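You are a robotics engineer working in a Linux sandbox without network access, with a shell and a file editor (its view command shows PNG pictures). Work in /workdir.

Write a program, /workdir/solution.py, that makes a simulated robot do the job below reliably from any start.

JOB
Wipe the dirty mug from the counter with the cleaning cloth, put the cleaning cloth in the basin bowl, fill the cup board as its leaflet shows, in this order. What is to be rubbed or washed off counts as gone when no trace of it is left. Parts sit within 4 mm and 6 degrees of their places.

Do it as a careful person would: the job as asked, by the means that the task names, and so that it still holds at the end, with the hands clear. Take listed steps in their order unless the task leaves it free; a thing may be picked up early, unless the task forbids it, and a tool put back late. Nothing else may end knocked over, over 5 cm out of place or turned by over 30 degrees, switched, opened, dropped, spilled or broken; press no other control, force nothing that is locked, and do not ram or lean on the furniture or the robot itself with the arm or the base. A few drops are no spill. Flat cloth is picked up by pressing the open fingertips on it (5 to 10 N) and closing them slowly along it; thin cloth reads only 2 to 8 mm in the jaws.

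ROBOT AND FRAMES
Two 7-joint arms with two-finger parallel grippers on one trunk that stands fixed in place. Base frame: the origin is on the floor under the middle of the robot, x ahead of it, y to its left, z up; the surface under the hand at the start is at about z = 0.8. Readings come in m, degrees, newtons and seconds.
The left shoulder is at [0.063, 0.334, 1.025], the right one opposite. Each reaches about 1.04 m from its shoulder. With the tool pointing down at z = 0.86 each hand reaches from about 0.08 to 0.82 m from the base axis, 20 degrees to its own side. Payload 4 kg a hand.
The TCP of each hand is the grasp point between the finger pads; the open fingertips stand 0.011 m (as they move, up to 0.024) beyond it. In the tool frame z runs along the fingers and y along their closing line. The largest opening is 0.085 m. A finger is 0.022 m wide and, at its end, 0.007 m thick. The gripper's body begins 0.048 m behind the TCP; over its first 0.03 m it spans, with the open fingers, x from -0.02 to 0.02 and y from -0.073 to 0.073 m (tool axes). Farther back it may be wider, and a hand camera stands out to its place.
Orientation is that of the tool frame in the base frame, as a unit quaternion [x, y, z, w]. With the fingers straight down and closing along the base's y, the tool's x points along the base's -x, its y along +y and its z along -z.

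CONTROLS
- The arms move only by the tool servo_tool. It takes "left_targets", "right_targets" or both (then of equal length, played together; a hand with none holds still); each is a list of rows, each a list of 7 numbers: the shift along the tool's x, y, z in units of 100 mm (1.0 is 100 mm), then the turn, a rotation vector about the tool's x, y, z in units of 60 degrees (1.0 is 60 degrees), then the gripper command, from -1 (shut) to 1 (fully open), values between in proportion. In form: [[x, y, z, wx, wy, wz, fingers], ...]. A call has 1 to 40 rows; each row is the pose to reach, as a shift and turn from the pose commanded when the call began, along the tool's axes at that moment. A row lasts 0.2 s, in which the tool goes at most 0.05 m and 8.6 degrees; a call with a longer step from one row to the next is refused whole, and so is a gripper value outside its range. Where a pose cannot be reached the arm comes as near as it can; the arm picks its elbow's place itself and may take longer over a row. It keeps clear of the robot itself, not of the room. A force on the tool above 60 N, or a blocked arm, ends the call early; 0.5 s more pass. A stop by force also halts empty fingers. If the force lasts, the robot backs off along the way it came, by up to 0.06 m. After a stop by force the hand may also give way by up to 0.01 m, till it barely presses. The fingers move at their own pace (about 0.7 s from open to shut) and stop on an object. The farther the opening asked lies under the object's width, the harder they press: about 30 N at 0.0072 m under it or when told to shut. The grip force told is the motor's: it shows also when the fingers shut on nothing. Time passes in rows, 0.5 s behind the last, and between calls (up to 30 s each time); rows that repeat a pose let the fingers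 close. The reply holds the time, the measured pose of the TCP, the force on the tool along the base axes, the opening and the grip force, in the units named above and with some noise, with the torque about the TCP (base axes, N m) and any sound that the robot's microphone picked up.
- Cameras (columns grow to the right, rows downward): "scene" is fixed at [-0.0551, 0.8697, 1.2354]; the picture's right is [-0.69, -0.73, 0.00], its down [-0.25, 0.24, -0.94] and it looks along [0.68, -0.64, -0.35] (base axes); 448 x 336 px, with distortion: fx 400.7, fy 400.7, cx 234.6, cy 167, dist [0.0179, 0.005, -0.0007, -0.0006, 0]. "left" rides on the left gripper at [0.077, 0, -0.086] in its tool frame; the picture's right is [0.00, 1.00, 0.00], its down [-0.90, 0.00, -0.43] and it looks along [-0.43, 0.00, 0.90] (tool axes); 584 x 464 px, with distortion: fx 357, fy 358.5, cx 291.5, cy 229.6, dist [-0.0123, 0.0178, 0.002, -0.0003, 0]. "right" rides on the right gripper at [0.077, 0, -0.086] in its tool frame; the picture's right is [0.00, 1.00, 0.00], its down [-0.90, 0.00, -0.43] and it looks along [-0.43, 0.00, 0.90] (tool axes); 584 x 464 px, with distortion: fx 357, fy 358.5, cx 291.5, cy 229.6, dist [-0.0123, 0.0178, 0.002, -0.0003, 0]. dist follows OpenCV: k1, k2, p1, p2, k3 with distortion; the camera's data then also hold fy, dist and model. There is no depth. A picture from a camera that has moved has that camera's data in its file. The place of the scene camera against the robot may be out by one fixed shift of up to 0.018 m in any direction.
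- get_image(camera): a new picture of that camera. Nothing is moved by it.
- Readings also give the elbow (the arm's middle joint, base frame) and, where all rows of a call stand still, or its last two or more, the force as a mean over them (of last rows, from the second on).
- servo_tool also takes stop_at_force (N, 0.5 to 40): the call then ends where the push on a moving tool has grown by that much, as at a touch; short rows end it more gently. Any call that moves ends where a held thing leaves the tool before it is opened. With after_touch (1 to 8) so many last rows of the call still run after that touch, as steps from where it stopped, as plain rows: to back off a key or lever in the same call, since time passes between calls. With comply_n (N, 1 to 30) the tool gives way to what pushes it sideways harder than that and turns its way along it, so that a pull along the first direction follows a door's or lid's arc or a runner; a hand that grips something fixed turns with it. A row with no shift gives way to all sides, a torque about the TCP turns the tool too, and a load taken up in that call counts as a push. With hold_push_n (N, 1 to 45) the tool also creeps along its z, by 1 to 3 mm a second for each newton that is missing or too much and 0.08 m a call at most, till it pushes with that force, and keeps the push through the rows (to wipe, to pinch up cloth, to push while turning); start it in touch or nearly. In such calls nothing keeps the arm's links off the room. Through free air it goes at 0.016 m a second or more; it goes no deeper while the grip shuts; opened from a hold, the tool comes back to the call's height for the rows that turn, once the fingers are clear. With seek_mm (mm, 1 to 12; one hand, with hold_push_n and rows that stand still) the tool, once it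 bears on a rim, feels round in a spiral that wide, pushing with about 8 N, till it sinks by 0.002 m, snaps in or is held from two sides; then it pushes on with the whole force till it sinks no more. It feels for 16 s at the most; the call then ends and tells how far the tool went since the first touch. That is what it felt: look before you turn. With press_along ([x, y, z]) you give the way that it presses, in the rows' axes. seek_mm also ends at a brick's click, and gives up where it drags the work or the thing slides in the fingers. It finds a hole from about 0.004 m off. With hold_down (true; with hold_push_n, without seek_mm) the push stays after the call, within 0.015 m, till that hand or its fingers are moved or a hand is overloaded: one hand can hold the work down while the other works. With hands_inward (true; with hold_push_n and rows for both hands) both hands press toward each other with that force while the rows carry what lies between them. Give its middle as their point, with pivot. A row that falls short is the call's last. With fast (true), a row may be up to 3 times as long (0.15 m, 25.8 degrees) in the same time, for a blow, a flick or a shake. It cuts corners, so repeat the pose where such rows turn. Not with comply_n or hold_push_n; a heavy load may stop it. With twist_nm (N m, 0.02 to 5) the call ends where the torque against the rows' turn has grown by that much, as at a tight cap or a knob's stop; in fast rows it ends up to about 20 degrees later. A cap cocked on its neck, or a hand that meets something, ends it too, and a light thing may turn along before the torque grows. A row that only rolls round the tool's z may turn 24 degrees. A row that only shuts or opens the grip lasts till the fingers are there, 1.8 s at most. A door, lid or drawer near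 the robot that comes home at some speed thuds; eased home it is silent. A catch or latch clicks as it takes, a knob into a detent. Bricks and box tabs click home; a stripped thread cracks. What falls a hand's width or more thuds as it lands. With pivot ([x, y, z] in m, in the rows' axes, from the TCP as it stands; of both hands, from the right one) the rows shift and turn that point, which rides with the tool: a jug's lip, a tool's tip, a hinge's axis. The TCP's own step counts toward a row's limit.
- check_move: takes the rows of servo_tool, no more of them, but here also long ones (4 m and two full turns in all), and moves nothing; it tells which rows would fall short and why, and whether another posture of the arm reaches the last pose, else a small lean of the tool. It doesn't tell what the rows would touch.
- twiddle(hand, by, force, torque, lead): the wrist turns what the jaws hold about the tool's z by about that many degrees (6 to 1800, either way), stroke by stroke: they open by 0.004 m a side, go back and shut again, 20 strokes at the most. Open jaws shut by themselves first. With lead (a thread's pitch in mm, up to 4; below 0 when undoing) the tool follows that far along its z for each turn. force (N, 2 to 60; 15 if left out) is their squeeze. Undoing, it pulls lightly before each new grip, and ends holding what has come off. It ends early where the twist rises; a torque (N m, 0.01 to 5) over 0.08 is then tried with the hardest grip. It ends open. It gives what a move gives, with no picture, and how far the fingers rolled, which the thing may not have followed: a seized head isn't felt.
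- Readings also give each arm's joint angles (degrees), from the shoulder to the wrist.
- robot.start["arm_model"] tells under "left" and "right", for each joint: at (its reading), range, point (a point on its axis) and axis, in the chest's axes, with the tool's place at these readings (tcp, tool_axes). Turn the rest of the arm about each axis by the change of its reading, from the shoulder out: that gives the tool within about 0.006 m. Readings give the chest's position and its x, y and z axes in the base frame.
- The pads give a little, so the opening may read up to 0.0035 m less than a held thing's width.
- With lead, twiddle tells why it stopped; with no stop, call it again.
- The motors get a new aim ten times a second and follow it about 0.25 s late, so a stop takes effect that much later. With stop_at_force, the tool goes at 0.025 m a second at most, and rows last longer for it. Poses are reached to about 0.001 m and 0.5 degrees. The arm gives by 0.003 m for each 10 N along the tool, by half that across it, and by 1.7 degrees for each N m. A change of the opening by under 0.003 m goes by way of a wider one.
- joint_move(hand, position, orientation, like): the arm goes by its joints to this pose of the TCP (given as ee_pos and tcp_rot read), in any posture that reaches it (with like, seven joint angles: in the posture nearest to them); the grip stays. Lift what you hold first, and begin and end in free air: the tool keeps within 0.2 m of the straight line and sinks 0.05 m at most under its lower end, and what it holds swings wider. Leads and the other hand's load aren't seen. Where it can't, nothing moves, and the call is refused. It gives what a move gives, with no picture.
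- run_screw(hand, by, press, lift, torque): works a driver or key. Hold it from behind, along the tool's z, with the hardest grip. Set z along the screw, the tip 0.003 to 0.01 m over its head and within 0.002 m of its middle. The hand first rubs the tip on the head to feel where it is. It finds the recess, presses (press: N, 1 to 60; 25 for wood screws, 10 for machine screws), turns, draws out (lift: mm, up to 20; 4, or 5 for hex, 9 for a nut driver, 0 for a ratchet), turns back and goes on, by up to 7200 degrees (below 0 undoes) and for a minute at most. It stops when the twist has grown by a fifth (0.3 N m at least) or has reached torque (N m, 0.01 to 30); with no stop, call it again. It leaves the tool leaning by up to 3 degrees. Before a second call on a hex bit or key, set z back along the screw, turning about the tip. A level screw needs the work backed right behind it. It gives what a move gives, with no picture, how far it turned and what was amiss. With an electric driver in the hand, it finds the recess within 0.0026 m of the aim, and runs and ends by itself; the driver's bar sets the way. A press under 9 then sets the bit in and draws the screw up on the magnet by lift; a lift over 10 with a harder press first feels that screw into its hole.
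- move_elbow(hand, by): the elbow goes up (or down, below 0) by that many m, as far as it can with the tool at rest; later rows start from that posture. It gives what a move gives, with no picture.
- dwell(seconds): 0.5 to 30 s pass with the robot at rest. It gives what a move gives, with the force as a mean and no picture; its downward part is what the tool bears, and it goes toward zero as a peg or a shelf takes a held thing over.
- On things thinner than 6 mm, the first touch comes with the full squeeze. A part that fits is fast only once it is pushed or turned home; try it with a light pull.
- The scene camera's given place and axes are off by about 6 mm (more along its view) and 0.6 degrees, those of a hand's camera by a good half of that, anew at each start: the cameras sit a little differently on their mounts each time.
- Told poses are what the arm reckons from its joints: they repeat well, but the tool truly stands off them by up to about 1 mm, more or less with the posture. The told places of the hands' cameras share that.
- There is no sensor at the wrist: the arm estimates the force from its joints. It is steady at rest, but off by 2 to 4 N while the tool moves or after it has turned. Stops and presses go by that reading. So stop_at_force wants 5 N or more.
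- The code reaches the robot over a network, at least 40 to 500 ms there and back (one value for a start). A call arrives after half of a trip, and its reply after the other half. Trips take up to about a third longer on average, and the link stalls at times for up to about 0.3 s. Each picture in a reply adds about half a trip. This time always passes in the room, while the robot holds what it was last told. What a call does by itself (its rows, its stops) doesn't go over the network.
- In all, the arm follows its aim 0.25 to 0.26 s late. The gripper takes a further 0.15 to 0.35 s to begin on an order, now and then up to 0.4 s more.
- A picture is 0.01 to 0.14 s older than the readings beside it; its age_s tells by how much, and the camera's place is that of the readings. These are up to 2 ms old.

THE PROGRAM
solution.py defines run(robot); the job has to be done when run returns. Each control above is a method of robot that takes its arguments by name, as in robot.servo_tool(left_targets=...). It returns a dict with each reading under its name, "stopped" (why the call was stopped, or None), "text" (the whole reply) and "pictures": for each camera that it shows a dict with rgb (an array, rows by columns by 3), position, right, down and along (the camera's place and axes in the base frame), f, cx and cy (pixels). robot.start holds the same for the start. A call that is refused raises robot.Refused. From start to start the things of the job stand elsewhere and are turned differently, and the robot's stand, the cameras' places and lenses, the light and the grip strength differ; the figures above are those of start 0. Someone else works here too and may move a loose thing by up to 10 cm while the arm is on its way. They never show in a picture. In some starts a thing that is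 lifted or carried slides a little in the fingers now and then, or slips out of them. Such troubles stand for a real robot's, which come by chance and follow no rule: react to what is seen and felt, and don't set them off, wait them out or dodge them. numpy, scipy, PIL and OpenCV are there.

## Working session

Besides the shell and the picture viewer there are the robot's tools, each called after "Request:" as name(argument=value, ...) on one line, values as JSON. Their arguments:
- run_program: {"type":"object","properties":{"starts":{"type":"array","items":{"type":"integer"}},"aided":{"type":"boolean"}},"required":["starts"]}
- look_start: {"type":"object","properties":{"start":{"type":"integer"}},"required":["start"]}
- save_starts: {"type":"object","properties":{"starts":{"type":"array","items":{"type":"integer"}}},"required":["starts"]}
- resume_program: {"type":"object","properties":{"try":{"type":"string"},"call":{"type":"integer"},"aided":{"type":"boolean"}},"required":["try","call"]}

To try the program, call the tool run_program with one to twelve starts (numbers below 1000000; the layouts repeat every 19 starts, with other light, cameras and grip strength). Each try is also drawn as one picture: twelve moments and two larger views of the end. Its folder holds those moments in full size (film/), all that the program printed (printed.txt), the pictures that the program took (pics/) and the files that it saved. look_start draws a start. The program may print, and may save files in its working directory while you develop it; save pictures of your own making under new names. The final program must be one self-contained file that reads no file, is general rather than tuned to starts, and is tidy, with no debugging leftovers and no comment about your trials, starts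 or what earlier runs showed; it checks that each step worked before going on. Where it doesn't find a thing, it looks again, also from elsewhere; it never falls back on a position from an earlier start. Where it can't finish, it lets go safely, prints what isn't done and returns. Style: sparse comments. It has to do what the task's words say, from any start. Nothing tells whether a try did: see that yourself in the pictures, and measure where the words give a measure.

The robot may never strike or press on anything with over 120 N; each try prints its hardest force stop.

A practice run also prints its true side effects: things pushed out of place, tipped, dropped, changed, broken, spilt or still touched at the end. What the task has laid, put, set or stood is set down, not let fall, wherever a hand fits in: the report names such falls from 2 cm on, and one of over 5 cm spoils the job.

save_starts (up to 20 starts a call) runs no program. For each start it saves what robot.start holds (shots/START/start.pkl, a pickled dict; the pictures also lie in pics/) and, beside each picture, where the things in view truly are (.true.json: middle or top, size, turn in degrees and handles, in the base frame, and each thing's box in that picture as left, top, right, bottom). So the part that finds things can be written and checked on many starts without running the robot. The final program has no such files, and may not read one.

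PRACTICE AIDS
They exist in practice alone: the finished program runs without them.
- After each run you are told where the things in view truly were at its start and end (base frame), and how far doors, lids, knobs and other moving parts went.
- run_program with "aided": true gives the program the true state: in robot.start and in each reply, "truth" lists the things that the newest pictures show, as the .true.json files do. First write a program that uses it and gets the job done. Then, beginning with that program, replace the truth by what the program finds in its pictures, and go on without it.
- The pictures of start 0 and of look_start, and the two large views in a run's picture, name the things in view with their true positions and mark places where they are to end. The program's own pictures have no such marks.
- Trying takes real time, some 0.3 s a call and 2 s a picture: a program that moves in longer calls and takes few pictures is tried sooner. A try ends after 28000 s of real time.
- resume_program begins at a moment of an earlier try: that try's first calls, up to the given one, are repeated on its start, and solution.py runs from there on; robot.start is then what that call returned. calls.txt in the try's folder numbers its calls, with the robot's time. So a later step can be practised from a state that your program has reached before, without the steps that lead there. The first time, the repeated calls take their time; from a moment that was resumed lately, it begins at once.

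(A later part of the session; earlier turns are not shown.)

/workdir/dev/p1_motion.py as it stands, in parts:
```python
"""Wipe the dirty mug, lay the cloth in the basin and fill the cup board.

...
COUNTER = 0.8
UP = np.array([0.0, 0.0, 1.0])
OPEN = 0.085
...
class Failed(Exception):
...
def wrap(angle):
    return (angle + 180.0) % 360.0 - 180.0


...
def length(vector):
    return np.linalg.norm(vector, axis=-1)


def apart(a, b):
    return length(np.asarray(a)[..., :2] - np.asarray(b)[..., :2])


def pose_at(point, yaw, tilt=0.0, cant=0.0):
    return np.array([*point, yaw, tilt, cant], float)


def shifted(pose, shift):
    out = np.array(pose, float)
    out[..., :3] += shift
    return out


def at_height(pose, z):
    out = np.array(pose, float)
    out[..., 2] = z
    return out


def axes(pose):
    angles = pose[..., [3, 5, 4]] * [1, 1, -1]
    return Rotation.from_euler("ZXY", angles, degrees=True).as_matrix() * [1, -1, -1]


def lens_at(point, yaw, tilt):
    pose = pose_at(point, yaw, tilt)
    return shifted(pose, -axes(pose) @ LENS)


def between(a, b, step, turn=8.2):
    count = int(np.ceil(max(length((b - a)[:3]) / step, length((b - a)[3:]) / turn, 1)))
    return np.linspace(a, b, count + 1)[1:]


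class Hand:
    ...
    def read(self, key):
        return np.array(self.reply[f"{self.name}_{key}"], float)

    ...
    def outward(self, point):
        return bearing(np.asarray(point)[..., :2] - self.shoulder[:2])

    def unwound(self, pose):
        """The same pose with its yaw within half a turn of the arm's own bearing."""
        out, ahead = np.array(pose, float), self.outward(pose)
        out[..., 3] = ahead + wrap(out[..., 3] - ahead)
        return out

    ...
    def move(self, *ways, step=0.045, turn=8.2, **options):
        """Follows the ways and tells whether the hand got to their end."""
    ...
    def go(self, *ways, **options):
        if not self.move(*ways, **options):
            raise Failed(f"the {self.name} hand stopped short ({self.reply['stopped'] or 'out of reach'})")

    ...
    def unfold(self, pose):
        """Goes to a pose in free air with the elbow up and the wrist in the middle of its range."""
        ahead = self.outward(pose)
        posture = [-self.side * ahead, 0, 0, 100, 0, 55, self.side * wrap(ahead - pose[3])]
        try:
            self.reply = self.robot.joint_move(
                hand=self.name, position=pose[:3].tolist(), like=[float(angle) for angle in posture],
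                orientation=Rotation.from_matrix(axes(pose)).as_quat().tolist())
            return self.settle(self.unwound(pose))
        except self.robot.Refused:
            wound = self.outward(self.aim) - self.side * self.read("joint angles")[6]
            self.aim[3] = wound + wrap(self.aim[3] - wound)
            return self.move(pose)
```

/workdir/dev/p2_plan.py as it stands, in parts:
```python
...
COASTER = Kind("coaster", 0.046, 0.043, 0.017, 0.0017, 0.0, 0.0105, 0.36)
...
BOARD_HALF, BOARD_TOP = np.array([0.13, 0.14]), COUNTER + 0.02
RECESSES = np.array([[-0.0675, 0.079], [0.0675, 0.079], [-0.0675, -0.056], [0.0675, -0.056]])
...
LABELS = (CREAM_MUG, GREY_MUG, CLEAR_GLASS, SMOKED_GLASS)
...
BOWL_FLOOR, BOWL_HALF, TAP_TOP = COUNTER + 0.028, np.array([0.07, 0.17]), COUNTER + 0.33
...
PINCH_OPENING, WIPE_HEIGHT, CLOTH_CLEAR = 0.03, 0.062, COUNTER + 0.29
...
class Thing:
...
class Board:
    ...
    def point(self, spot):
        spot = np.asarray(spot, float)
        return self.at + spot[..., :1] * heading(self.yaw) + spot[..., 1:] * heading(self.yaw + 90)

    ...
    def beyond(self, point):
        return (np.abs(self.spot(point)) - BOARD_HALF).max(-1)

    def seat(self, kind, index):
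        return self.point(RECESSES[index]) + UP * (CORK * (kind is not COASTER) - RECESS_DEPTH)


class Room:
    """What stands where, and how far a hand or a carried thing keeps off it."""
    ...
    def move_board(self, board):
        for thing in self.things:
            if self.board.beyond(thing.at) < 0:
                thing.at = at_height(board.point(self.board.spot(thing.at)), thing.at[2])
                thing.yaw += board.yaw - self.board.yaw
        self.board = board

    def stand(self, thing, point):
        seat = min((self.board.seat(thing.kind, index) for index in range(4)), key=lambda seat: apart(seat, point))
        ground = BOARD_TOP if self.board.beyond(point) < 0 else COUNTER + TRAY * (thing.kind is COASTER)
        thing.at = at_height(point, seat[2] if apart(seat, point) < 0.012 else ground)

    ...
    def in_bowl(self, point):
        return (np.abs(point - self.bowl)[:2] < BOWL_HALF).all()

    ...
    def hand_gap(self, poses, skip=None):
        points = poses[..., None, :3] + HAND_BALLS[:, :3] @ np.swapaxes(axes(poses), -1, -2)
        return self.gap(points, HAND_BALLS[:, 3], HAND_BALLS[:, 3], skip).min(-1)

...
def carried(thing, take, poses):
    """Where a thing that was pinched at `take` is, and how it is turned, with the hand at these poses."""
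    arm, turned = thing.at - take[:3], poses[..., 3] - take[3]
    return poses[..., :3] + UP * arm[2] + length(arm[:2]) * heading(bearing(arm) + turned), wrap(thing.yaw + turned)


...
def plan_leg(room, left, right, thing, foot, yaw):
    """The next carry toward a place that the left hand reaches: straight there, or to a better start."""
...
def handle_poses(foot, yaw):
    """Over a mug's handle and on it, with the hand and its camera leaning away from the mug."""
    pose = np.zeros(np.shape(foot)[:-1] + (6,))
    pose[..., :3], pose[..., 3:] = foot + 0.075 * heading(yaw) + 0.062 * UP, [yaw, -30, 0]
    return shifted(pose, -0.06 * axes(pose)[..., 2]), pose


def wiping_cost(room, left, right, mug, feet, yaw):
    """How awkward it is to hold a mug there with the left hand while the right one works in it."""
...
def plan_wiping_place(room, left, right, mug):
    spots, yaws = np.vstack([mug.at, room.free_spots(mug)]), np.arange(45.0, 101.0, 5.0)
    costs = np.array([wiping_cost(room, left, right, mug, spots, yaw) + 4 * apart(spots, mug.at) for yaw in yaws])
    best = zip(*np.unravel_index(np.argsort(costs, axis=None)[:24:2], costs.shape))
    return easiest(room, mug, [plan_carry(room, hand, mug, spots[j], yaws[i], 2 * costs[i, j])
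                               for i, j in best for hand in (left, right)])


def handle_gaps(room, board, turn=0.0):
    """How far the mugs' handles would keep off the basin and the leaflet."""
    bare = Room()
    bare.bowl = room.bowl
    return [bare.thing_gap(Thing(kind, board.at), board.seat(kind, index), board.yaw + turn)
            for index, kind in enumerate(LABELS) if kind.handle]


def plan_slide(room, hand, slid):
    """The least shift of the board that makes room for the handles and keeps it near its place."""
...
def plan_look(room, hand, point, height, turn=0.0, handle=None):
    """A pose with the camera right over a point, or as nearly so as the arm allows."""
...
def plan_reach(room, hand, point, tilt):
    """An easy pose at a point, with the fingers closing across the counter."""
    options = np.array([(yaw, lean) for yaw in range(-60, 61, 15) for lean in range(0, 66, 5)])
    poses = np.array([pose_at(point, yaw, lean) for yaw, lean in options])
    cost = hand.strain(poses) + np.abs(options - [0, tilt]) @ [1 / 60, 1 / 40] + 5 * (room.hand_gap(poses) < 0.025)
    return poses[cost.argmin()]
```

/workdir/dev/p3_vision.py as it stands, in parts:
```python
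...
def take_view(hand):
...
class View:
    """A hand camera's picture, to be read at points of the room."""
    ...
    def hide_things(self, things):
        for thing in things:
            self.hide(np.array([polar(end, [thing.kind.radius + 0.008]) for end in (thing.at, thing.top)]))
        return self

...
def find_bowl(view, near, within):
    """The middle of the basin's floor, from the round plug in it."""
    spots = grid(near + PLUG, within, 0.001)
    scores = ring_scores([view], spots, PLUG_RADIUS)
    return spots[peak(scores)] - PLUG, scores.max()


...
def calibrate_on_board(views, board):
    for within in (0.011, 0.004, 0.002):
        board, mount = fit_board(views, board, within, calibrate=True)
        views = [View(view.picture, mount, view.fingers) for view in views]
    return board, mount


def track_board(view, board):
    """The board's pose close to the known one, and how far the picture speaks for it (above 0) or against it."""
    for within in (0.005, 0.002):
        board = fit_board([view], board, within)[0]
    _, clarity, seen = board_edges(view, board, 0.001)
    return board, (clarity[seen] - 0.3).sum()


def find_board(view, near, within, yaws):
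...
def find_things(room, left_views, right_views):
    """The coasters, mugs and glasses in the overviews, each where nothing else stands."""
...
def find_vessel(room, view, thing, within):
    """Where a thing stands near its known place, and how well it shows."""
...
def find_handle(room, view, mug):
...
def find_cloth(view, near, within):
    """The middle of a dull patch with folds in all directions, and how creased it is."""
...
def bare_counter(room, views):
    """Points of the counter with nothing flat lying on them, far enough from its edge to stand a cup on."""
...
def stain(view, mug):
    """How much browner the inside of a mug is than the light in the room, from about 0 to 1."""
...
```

```bash
cd /workdir && cat > dev/p4_job.py <<'E'


class Job:
    def __init__(self, robot):
        self.robot, self.room = robot, Room()
        self.left, self.right = Hand(robot, "left"), Hand(robot, "right")
        self.slid = np.zeros(3)
        self.cloth_taken = False

    @property
    def has_cloth(self):
        return self.cloth_taken and self.right.holds

    def persist(self, step, *arguments, tries=4):
        for remaining in reversed(range(tries)):
            try:
                return step(*arguments)
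            except (Failed, self.robot.Refused) as trouble:
                print("Trouble:", trouble)
                self.back_off()
                if not remaining:
                    raise

    def back_off(self):
        """Lets go of whatever stands on its own, and takes both hands home."""
        for hand in (self.right, self.left):
            if not (hand is self.right and self.has_cloth):
                hand.grip(min(max(hand.opening, hand.gap + 0.015), OPEN))
            hand.move(shifted(hand.aim, -0.04 * axes(hand.aim)[:, 2]), step=0.02)
            hand.move(at_height(hand.aim, max(hand.aim[2], CLOTH_CLEAR if hand.holds else COUNTER + 0.2)))
            hand.move(hand.home)
            hand.unfold(hand.home)

    def travel(self, hand, goal, opening=OPEN):
        """Goes over whatever stands in the way, with the other hand at home unless it holds something."""
        other = self.left if hand is self.right else self.right
        if goal is not hand.home:
            if apart(other.aim, other.home) > 0.02 and not other.holds:
                self.travel(other, other.home)
            if abs(hand.read("joint angles")[2]) > 75:
                self.travel(hand, hand.home)
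                hand.unfold(hand.home)
        for z in np.arange(COUNTER + 0.1, COUNTER + 0.31, 0.02):
            up, over = (at_height(pose, max(z, pose[2])) for pose in (hand.aim, hand.unwound(goal)))
            if self.room.hand_gap(between(up, over, 0.02)).min() > 0.02:
                break
        hand.go(up, opening, over, goal, goal)

    def view_from(self, hand, pose):
        self.travel(hand, pose)
        return take_view(hand)

    def look(self, hand, point, height, turn=0.0, handle=None):
        pose = plan_look(self.room, hand, point, height, turn, handle)
        if pose is None:
            raise Failed(f"the {hand.name} hand has no room to look")
        return self.view_from(hand, pose)

    def survey(self):
        room = self.room
        for hand in (self.right, self.left):
            hand.unfold(hand.home)
        for x, y in ((0.72, -0.2), (0.72, 0.0), (0.6, -0.1), (0.72, -0.4)):
            view = self.view_from(self.right, lens_at([x, y, COUNTER + 0.46], 0, 33))
            room.bowl, clarity = find_bowl(view, np.array([x + 0.12, y + 0.1, BOWL_FLOOR]), (0.2, 0.25))
            print("DBG bowl", room.bowl, clarity)
            if clarity > 0.36:
                break
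        else:
            raise Failed("the basin is not to be seen")
        right_views = [self.view_from(self.right, lens_at(room.worktop + [x, y, 0.4], 0, 18 + 50 * x))
                       for x, y in ((0.2, -0.42), (0, -0.5), (0, -0.34), (0, -0.18), (0, -0.02))]
        self.calibrate()
        left_views = [self.view_from(self.left, lens_at(room.worktop + [0, y, 0.4], 0, 18)) for y in (0.48, 0.26, 0.04)]
        view = self.view_from(self.left, lens_at(room.bowl + [-0.15, 0.17, 0.34], -20, 38))
        bowl, clarity = find_bowl(view, room.bowl, 0.02)
        print("DBG bowl", bowl, clarity)
        room.bowl = bowl if clarity > 0.3 else room.bowl
        room.things = find_things(room, left_views, right_views[1:])
        room.bare = bare_counter(room, left_views + right_views[1:])
        sightings = [find_cloth(view.hide_things(room.things), at_height(view.lens, CLOTH_MIDDLE), 0.28)
                     for view in right_views]
        room.cloth = max(sightings, key=lambda sighting: sighting[1])[0]
        print("DBG things", [(t.kind.name, t.at.round(3)) for t in room.things], room.cloth)

    def calibrate(self):
        """Finds the board, and from it how the left hand's camera sits."""
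        room, hand = self.room, self.left
        for shift in ([0.17, 0.36, 0.42], [0.1, 0.5, 0.42], [0.05, 0.25, 0.42]):
            view = self.view_from(hand, lens_at(room.worktop + shift, 0, 25))
            board, evidence = find_board(view, at_height(view.lens, BOARD_TOP), 0.18, np.arange(0.0, 360.0, 1.5))
            print("DBG board", board, evidence)
            if evidence > 20:
                views = [self.look(hand, board.at + [x, y, 0], height, turn) for x, y, height, turn in
                         ((-0.02, -0.07, 0.3, -65), (0.02, 0.0, 0.22, 0), (-0.02, 0.07, 0.3, 65))]
                room.board, hand.mount = calibrate_on_board(views, board)
                print("DBG cal", room.board, hand.mount, [track_board(View(v.picture, hand.mount, v.fingers), room.board) for v in views])
                if all(track_board(View(v.picture, hand.mount, v.fingers), room.board)[1] > 10 for v in views):
                    return
                hand.mount = np.zeros(6)
        raise Failed("the cup board is not to be seen")

    def see_board(self, view=None):
        """Follows the board, from a picture at hand if that is enough. Tells whether it has stayed put."""
        room = self.room
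        board, evidence = track_board(view.hide_things(room.things), room.board) if view else (None, 0)
        for turn in (0, 50, -50):
            if evidence < 3:
                view = self.look(self.left, room.board.at, 0.33, turn)
                board = find_board(view, room.board.at, 0.12, room.board.yaw + np.arange(-45.0, 45.0, 1.5))[0]
                known = room.board
                room.move_board(board)
                board, evidence = track_board(view.hide_things(room.things), board)
                room.move_board(known)
        print("DBG see board", board, evidence)
        if evidence < 3:
            raise Failed("the cup board is not to be seen")
        stayed = apart(board.at, room.board.at) < 0.003
        if not stayed:
            room.move_board(board)
        room.board = board
        return stayed

    def locate(self, hand, thing):
        """Measures a thing from close above, and goes after it if it isn't where it was."""
        room, kind, height, turn = self.room, thing.kind, CLOSE, 0.0
        for attempt in range(6):
            view = self.look(hand, thing.top, height, turn, thing.yaw if kind.handle else None)
            place, clarity = find_vessel(room, view, thing, 0.7 * height)
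            print("DBG locate", kind.name, place, clarity, height)
            if clarity < kind.clarity:
                height, turn = 0.3, (0.0, 50.0, -50.0)[attempt % 3]
                continue
            settled = height == CLOSE and apart(place, thing.at) < 0.02
            room.stand(thing, place)
            if kind.handle:
                thing.yaw = find_handle(room, view, thing)
            if settled:
                self.check_neighbours(view, thing)
                return view
            height = CLOSE
        raise Failed(f"the {kind.name} is not to be seen")

    def check_neighbours(self, view, thing):
        room = self.room
        for other in room.cups:
            if other is not thing and apart(other.at, thing.at) < 0.25 and room.board.beyond(other.at) > 0:
                place, clarity = find_vessel(room, view, other, 0.11)
                print("DBG   neighbour", other.kind.name, apart(place, other.at), clarity)
                if clarity > other.kind.clarity + 0.06 and apart(place, other.at) > 0.015:
                    room.stand(other, place)

    def nearer_hand(self, thing):
        return self.left if apart(thing.at, self.left.shoulder) < 0.74 or thing.at[1] > 0 else self.right

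    def carry(self, thing, plan):
        if plan is None:
            raise Failed(f"there is no way to carry the {thing.kind.name}")
        room, hand, kind = self.room, plan.hand, thing.kind
        print("DBG carry", kind.name, hand.name, plan.cost, plan.take, plan.put, plan.route[0, 2] - plan.take[2])
        self.travel(hand, shifted(plan.take, UP * (kind.bite + 0.015)), PINCH_OPENING)
        place, clarity = find_vessel(room, take_view(hand), thing, 0.012)
        print("DBG   prepinch", apart(place, thing.at), clarity)
        if clarity < 0.6 * kind.clarity:
            raise Failed(f"the {kind.name} has been moved")
        hand.move(plan.take, step=0.005, stop_at_force=8)
        if hand.aim[2] > plan.take[2] + 0.006:
            raise Failed(f"the fingers don't get onto the rim of the {kind.name}")
        put, trouble = shifted(plan.put, UP * (hand.aim - plan.take)[2]), None
        hand.grip(0.0)
        if not hand.holds:
            raise Failed(f"the fingers missed the {kind.name}")
        arrived = hand.move(plan.route[0], step=0.015) and hand.move(*plan.route)
        origin, taken = Thing(kind, thing.at, thing.yaw), plan.take
        thing.at, thing.yaw = carried(origin, taken, hand.aim)
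        if not hand.holds:
            room.stand(thing, thing.at)
            raise Failed(f"the {kind.name} slipped from the fingers")
        if not arrived:
            trouble = f"the {hand.name} hand stopped short with the {kind.name}"
        elif room.board.beyond(thing.at) < 0:
            evidence = track_board(take_view(hand).hide_things(room.things), room.board)[1]
            print("DBG   held board", evidence)
            if evidence < -2:
                trouble = "the cup board has been moved"
        if trouble:
            reached = length((plan.route - hand.aim)[:, :4] * [1, 1, 1, 0.001]).argmin()
            hand.move(*plan.route[reached::-1])
            put = taken
        self.set_down(hand, put)
        place, thing.yaw = carried(origin, taken, hand.aim)
        room.stand(thing, place)
        if trouble:
            raise Failed(trouble)

    @staticmethod
    def set_down(hand, pose):
        if hand.move(shifted(pose, UP * 0.008), step=0.005, stop_at_force=10):
            hand.move(pose, step=0.0015, stop_at_force=6)
        hand.grip(0.024)
        hand.go(shifted(hand.aim, UP * 0.045), step=0.02)

    def wipe_mug(self):
        mug = self.persist(self.find_dirty_mug)
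        stains = [1.0]
        for _ in range(8):
            stains.append(self.persist(self.wipe_once, mug))
            print("DBG stains", stains)
            if stains[-1] < 0.12 and stains[-2] - stains[-1] < 0.1:
                return
        raise Failed("the mug doesn't come clean")

    def find_dirty_mug(self):
        mugs = sorted((cup for cup in self.room.cups if cup.kind.handle), key=lambda mug: -mug.at[1])
        return max(mugs, key=lambda mug: dbg(stain(self.locate(self.nearer_hand(mug), mug), mug)))

    def wipe_once(self, mug):
        """Rubs the inside of the mug for a while, and tells how stained it is then."""
        left, right = self.left, self.right
        self.hold_handle(mug)
        if not self.has_cloth:
            self.fetch_cloth()
        ahead = right.outward(mug.at)
        ends = ahead - 160, min(mug.yaw - 70, ahead + 40)
        inside = pose_at(mug.at + UP * WIPE_HEIGHT, np.mean(ends))
        over = at_height(inside, CLOTH_CLEAR)
        self.carry_cloth(over, over, over, over)
        self.carry_cloth(shifted(inside, UP * 0.06), step=0.03)
        right.go(inside, step=0.005, stop_at_force=25)
        strokes = [pose_at(inside[:3], yaw) for yaw in ends] * 10
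        right.go(*strokes, inside, turn=23)
        self.carry_cloth(over, step=0.03)
        self.carry_cloth(right.home)
        left.grip(0.04)
        left.go(handle_poses(mug.at, mug.yaw)[0], step=0.02)
        return stain(self.locate(left, mug), mug)

    def hold_handle(self, mug):
        room, left, right = self.room, self.left, self.right
        for limit in (2.0, 7.0, 9.0):
            if self.has_cloth or wiping_cost(room, left, right, mug, mug.at, mug.yaw) < limit:
                break
            plan = plan_wiping_place(room, left, right, mug)
            self.locate(plan.hand if plan else self.nearer_hand(mug), mug)
            self.carry(mug, plan_wiping_place(room, left, right, mug))
            self.locate(left, mug)
        over, hold = handle_poses(mug.at, mug.yaw)
        self.travel(left, over, 0.04)
        left.go(hold, step=0.005, stop_at_force=8)
        if not 0.008 < left.grip(0.0) < 0.018:
            raise Failed("the fingers missed the mug's handle")

    def see_cloth(self):
        room = self.room
        for height, turn in ((0.3, 0), (0.3, 0), (0.36, 45), (0.36, -45)):
            view = self.look(self.right, room.cloth, height, turn).hide_things(room.things)
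            place, creases = find_cloth(view, room.cloth, 0.22)
            print("DBG cloth", place, creases)
            if creases > 0.45:
                moved, room.cloth = apart(place, room.cloth), place
                if moved < 0.06:
                    return
        raise Failed("the cleaning cloth is not to be seen")

    def fetch_cloth(self):
        room, hand = self.room, self.right
        self.see_cloth()
        pinch = plan_reach(room, hand, room.cloth + UP * 0.017, 20)
        self.travel(hand, shifted(pinch, UP * 0.07))
        place, creases = find_cloth(take_view(hand), room.cloth, 0.15)
        print("DBG cloth close", place, creases)
        if apart(place, room.cloth) > 0.03:
            raise Failed("the cleaning cloth has been moved")
        hand.move(pinch, step=0.005, stop_at_force=12)
        hand.go(*np.linspace(OPEN, 0.0, 7))
        hand.grip(0.0)
        self.cloth_taken = True
        self.carry_cloth(plan_reach(room, hand, at_height(room.cloth, CLOTH_CLEAR), 20))

    def carry_cloth(self, *ways, **options):
        arrived = self.right.move(*ways, **options)
        self.room.cloth = at_height(self.right.aim[:3], CLOTH_MIDDLE)
        if not self.has_cloth:
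            raise Failed("the cleaning cloth is not in the fingers")
        if not arrived:
            raise Failed("the right hand stopped short with the cleaning cloth")

    def stow_cloth(self):
        room, hand = self.room, self.right
        if not self.has_cloth:
            self.see_cloth()
            if room.in_bowl(room.cloth):
                return
            self.fetch_cloth()
        self.travel(self.left, self.left.home)
        low = plan_reach(room, hand, room.bowl + [-0.01, -0.085, 0.05], 20)
        high = plan_reach(room, hand, at_height(low[:3], hand.home[2]), low[4])
        self.carry_cloth(at_height(hand.aim, high[2]), high, high, high)
        self.carry_cloth(low, step=0.02)
        hand.grip(0.06)
        self.cloth_taken = False
        hand.go(shifted(low, -0.08 * axes(low)[:, 2]), high, step=0.03)
        room.cloth[2] += BOWL_FLOOR - COUNTER
        self.see_cloth()
        if not room.in_bowl(room.cloth):
            raise Failed("the cleaning cloth doesn't lie in the bowl")

    def make_room_for_handles(self):
        room, hand = self.room, self.left
        for _ in range(3):
            self.see_board()
            shift = plan_slide(room, hand, self.slid)
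            print("DBG slide", shift, handle_gaps(room, room.board))
            if length(shift) < 0.004:
                return
            before = room.board.at
            ridge = min((RECESSES[:2].mean(0), RECESSES[2:].mean(0)), key=lambda spot: room.board.point(spot)[0])
            grip = pose_at(room.board.point(ridge) + UP * 0.0135, room.board.yaw % 180 - 90)
            self.travel(hand, shifted(grip, UP * 0.06), 0.056)
            if not self.see_board(take_view(hand)):
                continue
            self.travel(hand, shifted(grip, UP * 0.03), 0.056)
            hand.go(grip, step=0.004, stop_at_force=10)
            if hand.grip(0.03) > 0.034:
                hand.move(shifted(grip, shift * (1 + 0.002 / length(shift))), step=0.004, stop_at_force=30)
            hand.grip(0.056)
            hand.go(shifted(hand.aim, UP * 0.04))
            room.move_board(Board(before + shift, room.board.yaw))
            self.slid += shift

    def place_on_board(self, thing, index):
        room = self.room
        for attempt in range(8):
            on_board = room.board.beyond(thing.at) < 0
            plan = None if on_board else self.next_leg(thing, index)
            hand = plan.hand if plan else self.nearer_hand(thing)
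            view = self.locate(hand, thing)
            if room.board.beyond(thing.at) < 0:
                if not self.see_board(view):
                    continue
                off = apart(thing.at, room.board.seat(thing.kind, index))
                turned = abs(wrap(thing.yaw - room.board.yaw)) if thing.kind.handle else 0.0
                print("DBG RESULT", thing.kind.name, 1000 * (thing.at - room.board.seat(thing.kind, index)), wrap(thing.yaw - room.board.yaw))
                if max(off / 0.004, turned / 6) < (0.6 if attempt < 4 else 0.85):
                    return
            plan = self.next_leg(thing, index)
            if plan is None or plan.hand is hand:
                self.carry(thing, plan)
        raise Failed(f"the {thing.kind.name} doesn't come to sit in its place")

    def next_leg(self, thing, index):
        board = self.room.board
        yaw = board.yaw if thing.kind.handle else thing.yaw
        return plan_leg(self.room, self.left, self.right, thing, board.seat(thing.kind, index), yaw)

    def fill_board(self):
        """As on the leaflet: the coasters, then the mugs with their handles to the right, then the glasses."""
        room = self.room
        self.persist(self.make_room_for_handles)
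        things = sorted(room.things, key=lambda thing: (thing.kind is not COASTER, not thing.kind.handle, -thing.at[1]))
        recesses = sorted(range(4), key=lambda index: -room.board.point(RECESSES[index])[0])
        recesses += [LABELS.index(cup.kind) for cup in things[4:]]
        for thing, index in [*zip(things, recesses), *zip(things[4:-1], recesses[4:])]:
            self.persist(self.place_on_board, thing, index)


def run(robot):
    job = Job(robot)
    steps = {"look over the counter": lambda: job.persist(job.survey, tries=3),
             "wipe the dirty mug": job.wipe_mug,
             "put the cleaning cloth in the basin bowl": lambda: job.persist(job.stow_cloth),
             "fill the cup board": job.fill_board,
             "take the hands clear": lambda: job.persist(job.travel, job.left, job.left.home)}
    for done, step in enumerate(steps.values()):
        try:
            step()
        except (Failed, robot.Refused) as trouble:
            print(f"Giving up, as {trouble}. Not done: {'; '.join(list(steps)[done:])}.")
            return
    print("Done.")
E
sed -i 's|^PINCH_OPENING, WIPE_HEIGHT, CLOTH_CLEAR = .*|PINCH_OPENING, CLOSE, WIPE_HEIGHT = 0.03, 0.17, 0.062\nCLOTH_MIDDLE, CLOTH_CLEAR = COUNTER + 0.015, COUNTER + 0.29|' dev/p2_plan.py
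cat > dev/logger.py <<'E'


def dbg(x):
    print('DBG', x); return x
_run = run
def run(robot):
    import pickle, time, traceback
    np.set_printoptions(precision=4, suppress=True, linewidth=200, legacy='1.25')
    log = [('start', {}, robot.start)]
    class Spy:
        start, Refused = robot.start, robot.Refused
        def __getattr__(self, name):
            def call(**kw):
                r = getattr(robot, name)(**kw)
                r['tag'] = '/'.join(f.name for f in traceback.extract_stack()[:-1] if f.name in Job.__dict__ and f.name not in ('persist', 'view_from', 'look', 'fill_board', 'wipe_mug'))
                log.append((name, kw, r))
                if name == 'get_image':
                    print(f"#{len(log)-1} pic {kw['camera']} {r['tag']}"); return r
                for h in ('left', 'right'):
                    if h+'_targets' in kw or kw.get('hand') == h:
                        extra = [x[:200] for x in r['text'].split('\n') if not x.startswith(('t:', 'left_', 'right_', 'chest', 'left joints', 'right joints'))]
                        print(f"#{len(log)-1} t{r['t']:.1f}", h[0], r[h+'_ee_pos'], 'F', r[h+'_wrist_force'], 'gap', r[h+'_finger_gap'], r[h+'_grip_force'], 'q', [round(x) for x in r[h+'_joint angles']], r['tag'].split('/')[-1], 'STOP '+str(r['stopped']) if r['stopped'] else '', extra or '')
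                return r
            return call
    t0 = time.time()
    try:
        _run(Spy())
    except Exception:
        print(traceback.format_exc())
    finally:
        pickle.dump(log, open('log.pkl', 'wb'))
        print('wall', round(time.time()-t0), ' '*2500+'.')
E
cat > dev/build.sh <<'E'
#!/bin/sh
cd /workdir
cat dev/p1_motion.py dev/p2_plan.py dev/p3_vision.py dev/p4_job.py "$@" > solution.py
python3 -m py_compile solution.py && wc -l solution.py
E
chmod +x dev/build.sh; dev/build.sh dev/logger.py; python3 -m pyflakes solution.py 2>&1 | head; python3 -c "import numpy; print(numpy.__version__)"; df -h /workdir | tail -1
```

```text
1217 solution.py
python3.13: No module named pyflakes
2.3.5
/dev/vda        252G  2.3G   79G   3% /
```

Request:
run_program(starts=[11,16,5], aided=true)

```text
start 11: the program ran to its end; ended at 15 s after 2 calls; force stops 0; side effects: none; picture: runs/011_start11/film.png
truly, at the start (base frame, m): cleaning cloth middle [0.735, -0.332, 0.815], its own corners [[0.678, -0.324, 0.822], [0.762, -0.346, 0.834], [0.795, -0.263, 0.804], [0.715, -0.257, 0.813]], 41% lying open; mug middle [0.409, -0.174, 0.844], turned -103.0 degrees; basin bowl top [0.845, 0.05, 0.828], turned -90.0 degrees; cup board middle [0.639, 0.423, 0.81], turned -79.0 degrees; steel coaster middle [0.366, 0.189, 0.812], turned 3.0 degrees; mug middle [0.391, -0.018, 0.844], turned -21.0 degrees; steel coaster middle [0.36, 0.303, 0.812], turned 3.0 degrees; steel coaster middle [0.355, 0.416, 0.812], turned 3.0 degrees; clear glass middle [0.357, -0.345, 0.843], turned 67.0 degrees; steel coaster middle [0.349, 0.53, 0.812], turned 3.0 degrees; smoked glass middle [0.529, -0.34, 0.844], turned -43.0 degrees; towel middle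 [0.647, 0.036, 0.841], its own corners [[0.559, 0.223, 0.809], [0.519, -0.138, 0.809], [0.756, -0.145, 0.834], [0.756, 0.219, 0.832]], 45% lying open
truly, at the end (base frame, m): cleaning cloth middle [0.735, -0.332, 0.815], its own corners [[0.678, -0.324, 0.822], [0.762, -0.346, 0.834], [0.795, -0.263, 0.804], [0.715, -0.257, 0.813]], 41% lying open; mug middle [0.409, -0.174, 0.844], turned -103.0 degrees; basin bowl top [0.845, 0.05, 0.828], turned -90.0 degrees; cup board middle [0.639, 0.423, 0.81], turned -79.0 degrees; steel coaster middle [0.366, 0.189, 0.812], turned 3.0 degrees; mug middle [0.391, -0.018, 0.844], turned -21.0 degrees; steel coaster middle [0.36, 0.303, 0.812], turned 3.0 degrees; steel coaster middle [0.355, 0.416, 0.812], turned 3.0 degrees; clear glass middle [0.357, -0.345, 0.843], turned 67.0 degrees; steel coaster middle [0.349, 0.53, 0.812], turned 3.0 degrees; smoked glass middle [0.529, -0.34, 0.844], turned -43.0 degrees; hairbrush middle [0.626, 0.663, 0.82], turned -42.0 degrees; long tray middle [0.357, 0.36, 0.804], turned -87.0 degrees; top left vanity drawer middle [0.5, 0.51, 0.678], slid to 0.0 (shut 0.0, open 0.465)
truly, parts that move: top left vanity drawer slides from 0 (shut) to 465 (open) mm: 0 at the start, 0 to 0 on the way, 0 at the end
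                                                                                                                                                                                                                                                                                                                                                                                                                                                                                                                                                                                                                                                                                                                                                                                                                                                                                                                                                                                                                                                                                                                                                                                                                                                                                                                                                                                                                                                                                                                                                                                                                                                                                                                                                                                                                                                                                                                                                                                                                                                                                                                                                                                                                                                                                                                                                                                                                                                                                                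                                                                                                  .

start 16: the program ran to its end; ended at 17 s after 2 calls; force stops 0; side effects: none; picture: runs/011_start16/film.png
truly, at the start (base frame, m): cleaning cloth middle [0.785, -0.382, 0.815], its own corners [[0.728, -0.374, 0.822], [0.812, -0.396, 0.834], [0.845, -0.313, 0.804], [0.765, -0.307, 0.813]], 41% lying open; mug middle [0.352, -0.321, 0.844], turned 107.0 degrees; basin bowl top [0.895, 0.0, 0.828], turned -90.0 degrees; cup board middle [0.701, 0.37, 0.81], turned -83.0 degrees; steel coaster middle [0.414, 0.12, 0.812], turned -5.0 degrees; mug middle [0.48, -0.046, 0.844], turned -97.0 degrees; steel coaster middle [0.424, 0.233, 0.812], turned -5.0 degrees; steel coaster middle [0.434, 0.347, 0.812], turned -5.0 degrees; clear glass middle [0.56, -0.449, 0.843], turned 137.0 degrees; steel coaster middle [0.444, 0.46, 0.812], turned -5.0 degrees; smoked glass middle [0.579, -0.288, 0.844], turned -178.0 degrees; towel middle [0.697, -0.014, 0.841], its own corners [[0.609, 0.173, 0.809], [0.569, -0.188, 0.809], [0.806, -0.195, 0.834], [0.806, 0.169, 0.832]], 45% lying open; long tray middle [0.429, 0.29, 0.804], turned -95.0 degrees
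truly, at the end (base frame, m): cleaning cloth middle [0.785, -0.382, 0.815], its own corners [[0.728, -0.374, 0.822], [0.812, -0.396, 0.834], [0.845, -0.313, 0.804], [0.765, -0.307, 0.813]], 41% lying open; mug middle [0.352, -0.321, 0.844], turned 107.0 degrees; basin bowl top [0.895, 0.0, 0.828], turned -90.0 degrees; cup board middle [0.701, 0.37, 0.81], turned -83.0 degrees; steel coaster middle [0.414, 0.12, 0.812], turned -5.0 degrees; mug middle [0.48, -0.046, 0.844], turned -97.0 degrees; steel coaster middle [0.424, 0.233, 0.812], turned -5.0 degrees; steel coaster middle [0.434, 0.347, 0.812], turned -5.0 degrees; clear glass middle [0.56, -0.449, 0.843], turned 137.0 degrees; steel coaster middle [0.444, 0.46, 0.812], turned -5.0 degrees; smoked glass middle [0.579, -0.288, 0.844], turned -178.0 degrees; hairbrush middle [0.676, 0.613, 0.82], turned -42.0 degrees; long tray middle [0.429, 0.29, 0.804], turned -95.0 degrees
                                                                                                                                                                                                                                                                                                                                                                                                                                                                                                                                                                                                                                                                                                                                                                                                                                                                                                                                                                                                                                                                                                                                                                                                                                                                                                                                                                                                                                                                                                        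                                                                                                                                                                                                                                                                                                                                                                                                                                                                                                                                                                                                                                                                                                                                                                                                                                                                                                                                                                                                                                                                                          .

start 5: the program ran to its end; ended at 14 s after 2 calls; force stops 0; side effects: none; picture: runs/011_start5/film.png
truly, at the start (base frame, m): cleaning cloth middle [0.735, -0.432, 0.815], its own corners [[0.678, -0.424, 0.822], [0.762, -0.446, 0.834], [0.795, -0.363, 0.804], [0.715, -0.357, 0.813]], 41% lying open; mug middle [0.412, -0.222, 0.844], turned 17.0 degrees; basin bowl top [0.845, -0.05, 0.828], turned -90.0 degrees; cup board middle [0.626, 0.309, 0.81], turned -78.0 degrees; steel coaster middle [0.346, 0.08, 0.812], turned -1.0 degrees; mug middle [0.44, -0.086, 0.844], turned 169.0 degrees; steel coaster middle [0.348, 0.194, 0.812], turned -1.0 degrees; steel coaster middle [0.35, 0.308, 0.812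], turned -1.0 degrees; clear glass middle [0.414, -0.345, 0.843], turned -76.0 degrees; steel coaster middle [0.352, 0.422, 0.812], turned -1.0 degrees; smoked glass middle [0.483, -0.472, 0.844], turned 31.0 degrees; towel middle [0.647, -0.064, 0.841], its own corners [[0.559, 0.123, 0.809], [0.519, -0.238, 0.809], [0.756, -0.245, 0.834], [0.756, 0.119, 0.832]], 45% lying open; long tray middle [0.349, 0.251, 0.804], turned -91.0 degrees
truly, at the end (base frame, m): cleaning cloth middle [0.735, -0.432, 0.815], its own corners [[0.678, -0.424, 0.822], [0.762, -0.446, 0.834], [0.795, -0.363, 0.804], [0.715, -0.357, 0.813]], 41% lying open; mug middle [0.412, -0.222, 0.844], turned 17.0 degrees; basin bowl top [0.845, -0.05, 0.828], turned -90.0 degrees; cup board middle [0.626, 0.309, 0.81], turned -78.0 degrees; steel coaster middle [0.346, 0.08, 0.812], turned -1.0 degrees; mug middle [0.44, -0.086, 0.844], turned 169.0 degrees; steel coaster middle [0.348, 0.194, 0.812], turned -1.0 degrees; steel coaster middle [0.35, 0.308, 0.812], turned -1.0 degrees; clear glass middle [0.414, -0.345, 0.843], turned -76.0 degrees; steel coaster middle [0.352, 0.422, 0.812], turned -1.0 degrees; smoked glass middle [0.483, -0.472, 0.844], turned 31.0 degrees; hairbrush middle [0.626, 0.563, 0.82], turned -42.0 degrees; top right vanity drawer middle [0.5, -0.504, 0.678], slid to 0.0 (shut 0.0, open 0.465)
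truly, parts that move: top right vanity drawer slides from 0 (shut) to 465 (open) mm: 0 at the start, 0 to 0 on the way, 0 at the end
                                                                                                                                                                                                                                                                                                                                                                                                                                                                                                                                                                                                                                                                                                                                                                                                                                                                                                                                                                                                                                                                                                                                                                                                                                                                                                                                                                                                                                                                                                                                                                                                                                                                                                                                                                                                                                                                                                                                                                                                                                                                                                                                                                                                                                                                                                                                                         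                                                                                                                                                                                                                                         .
```

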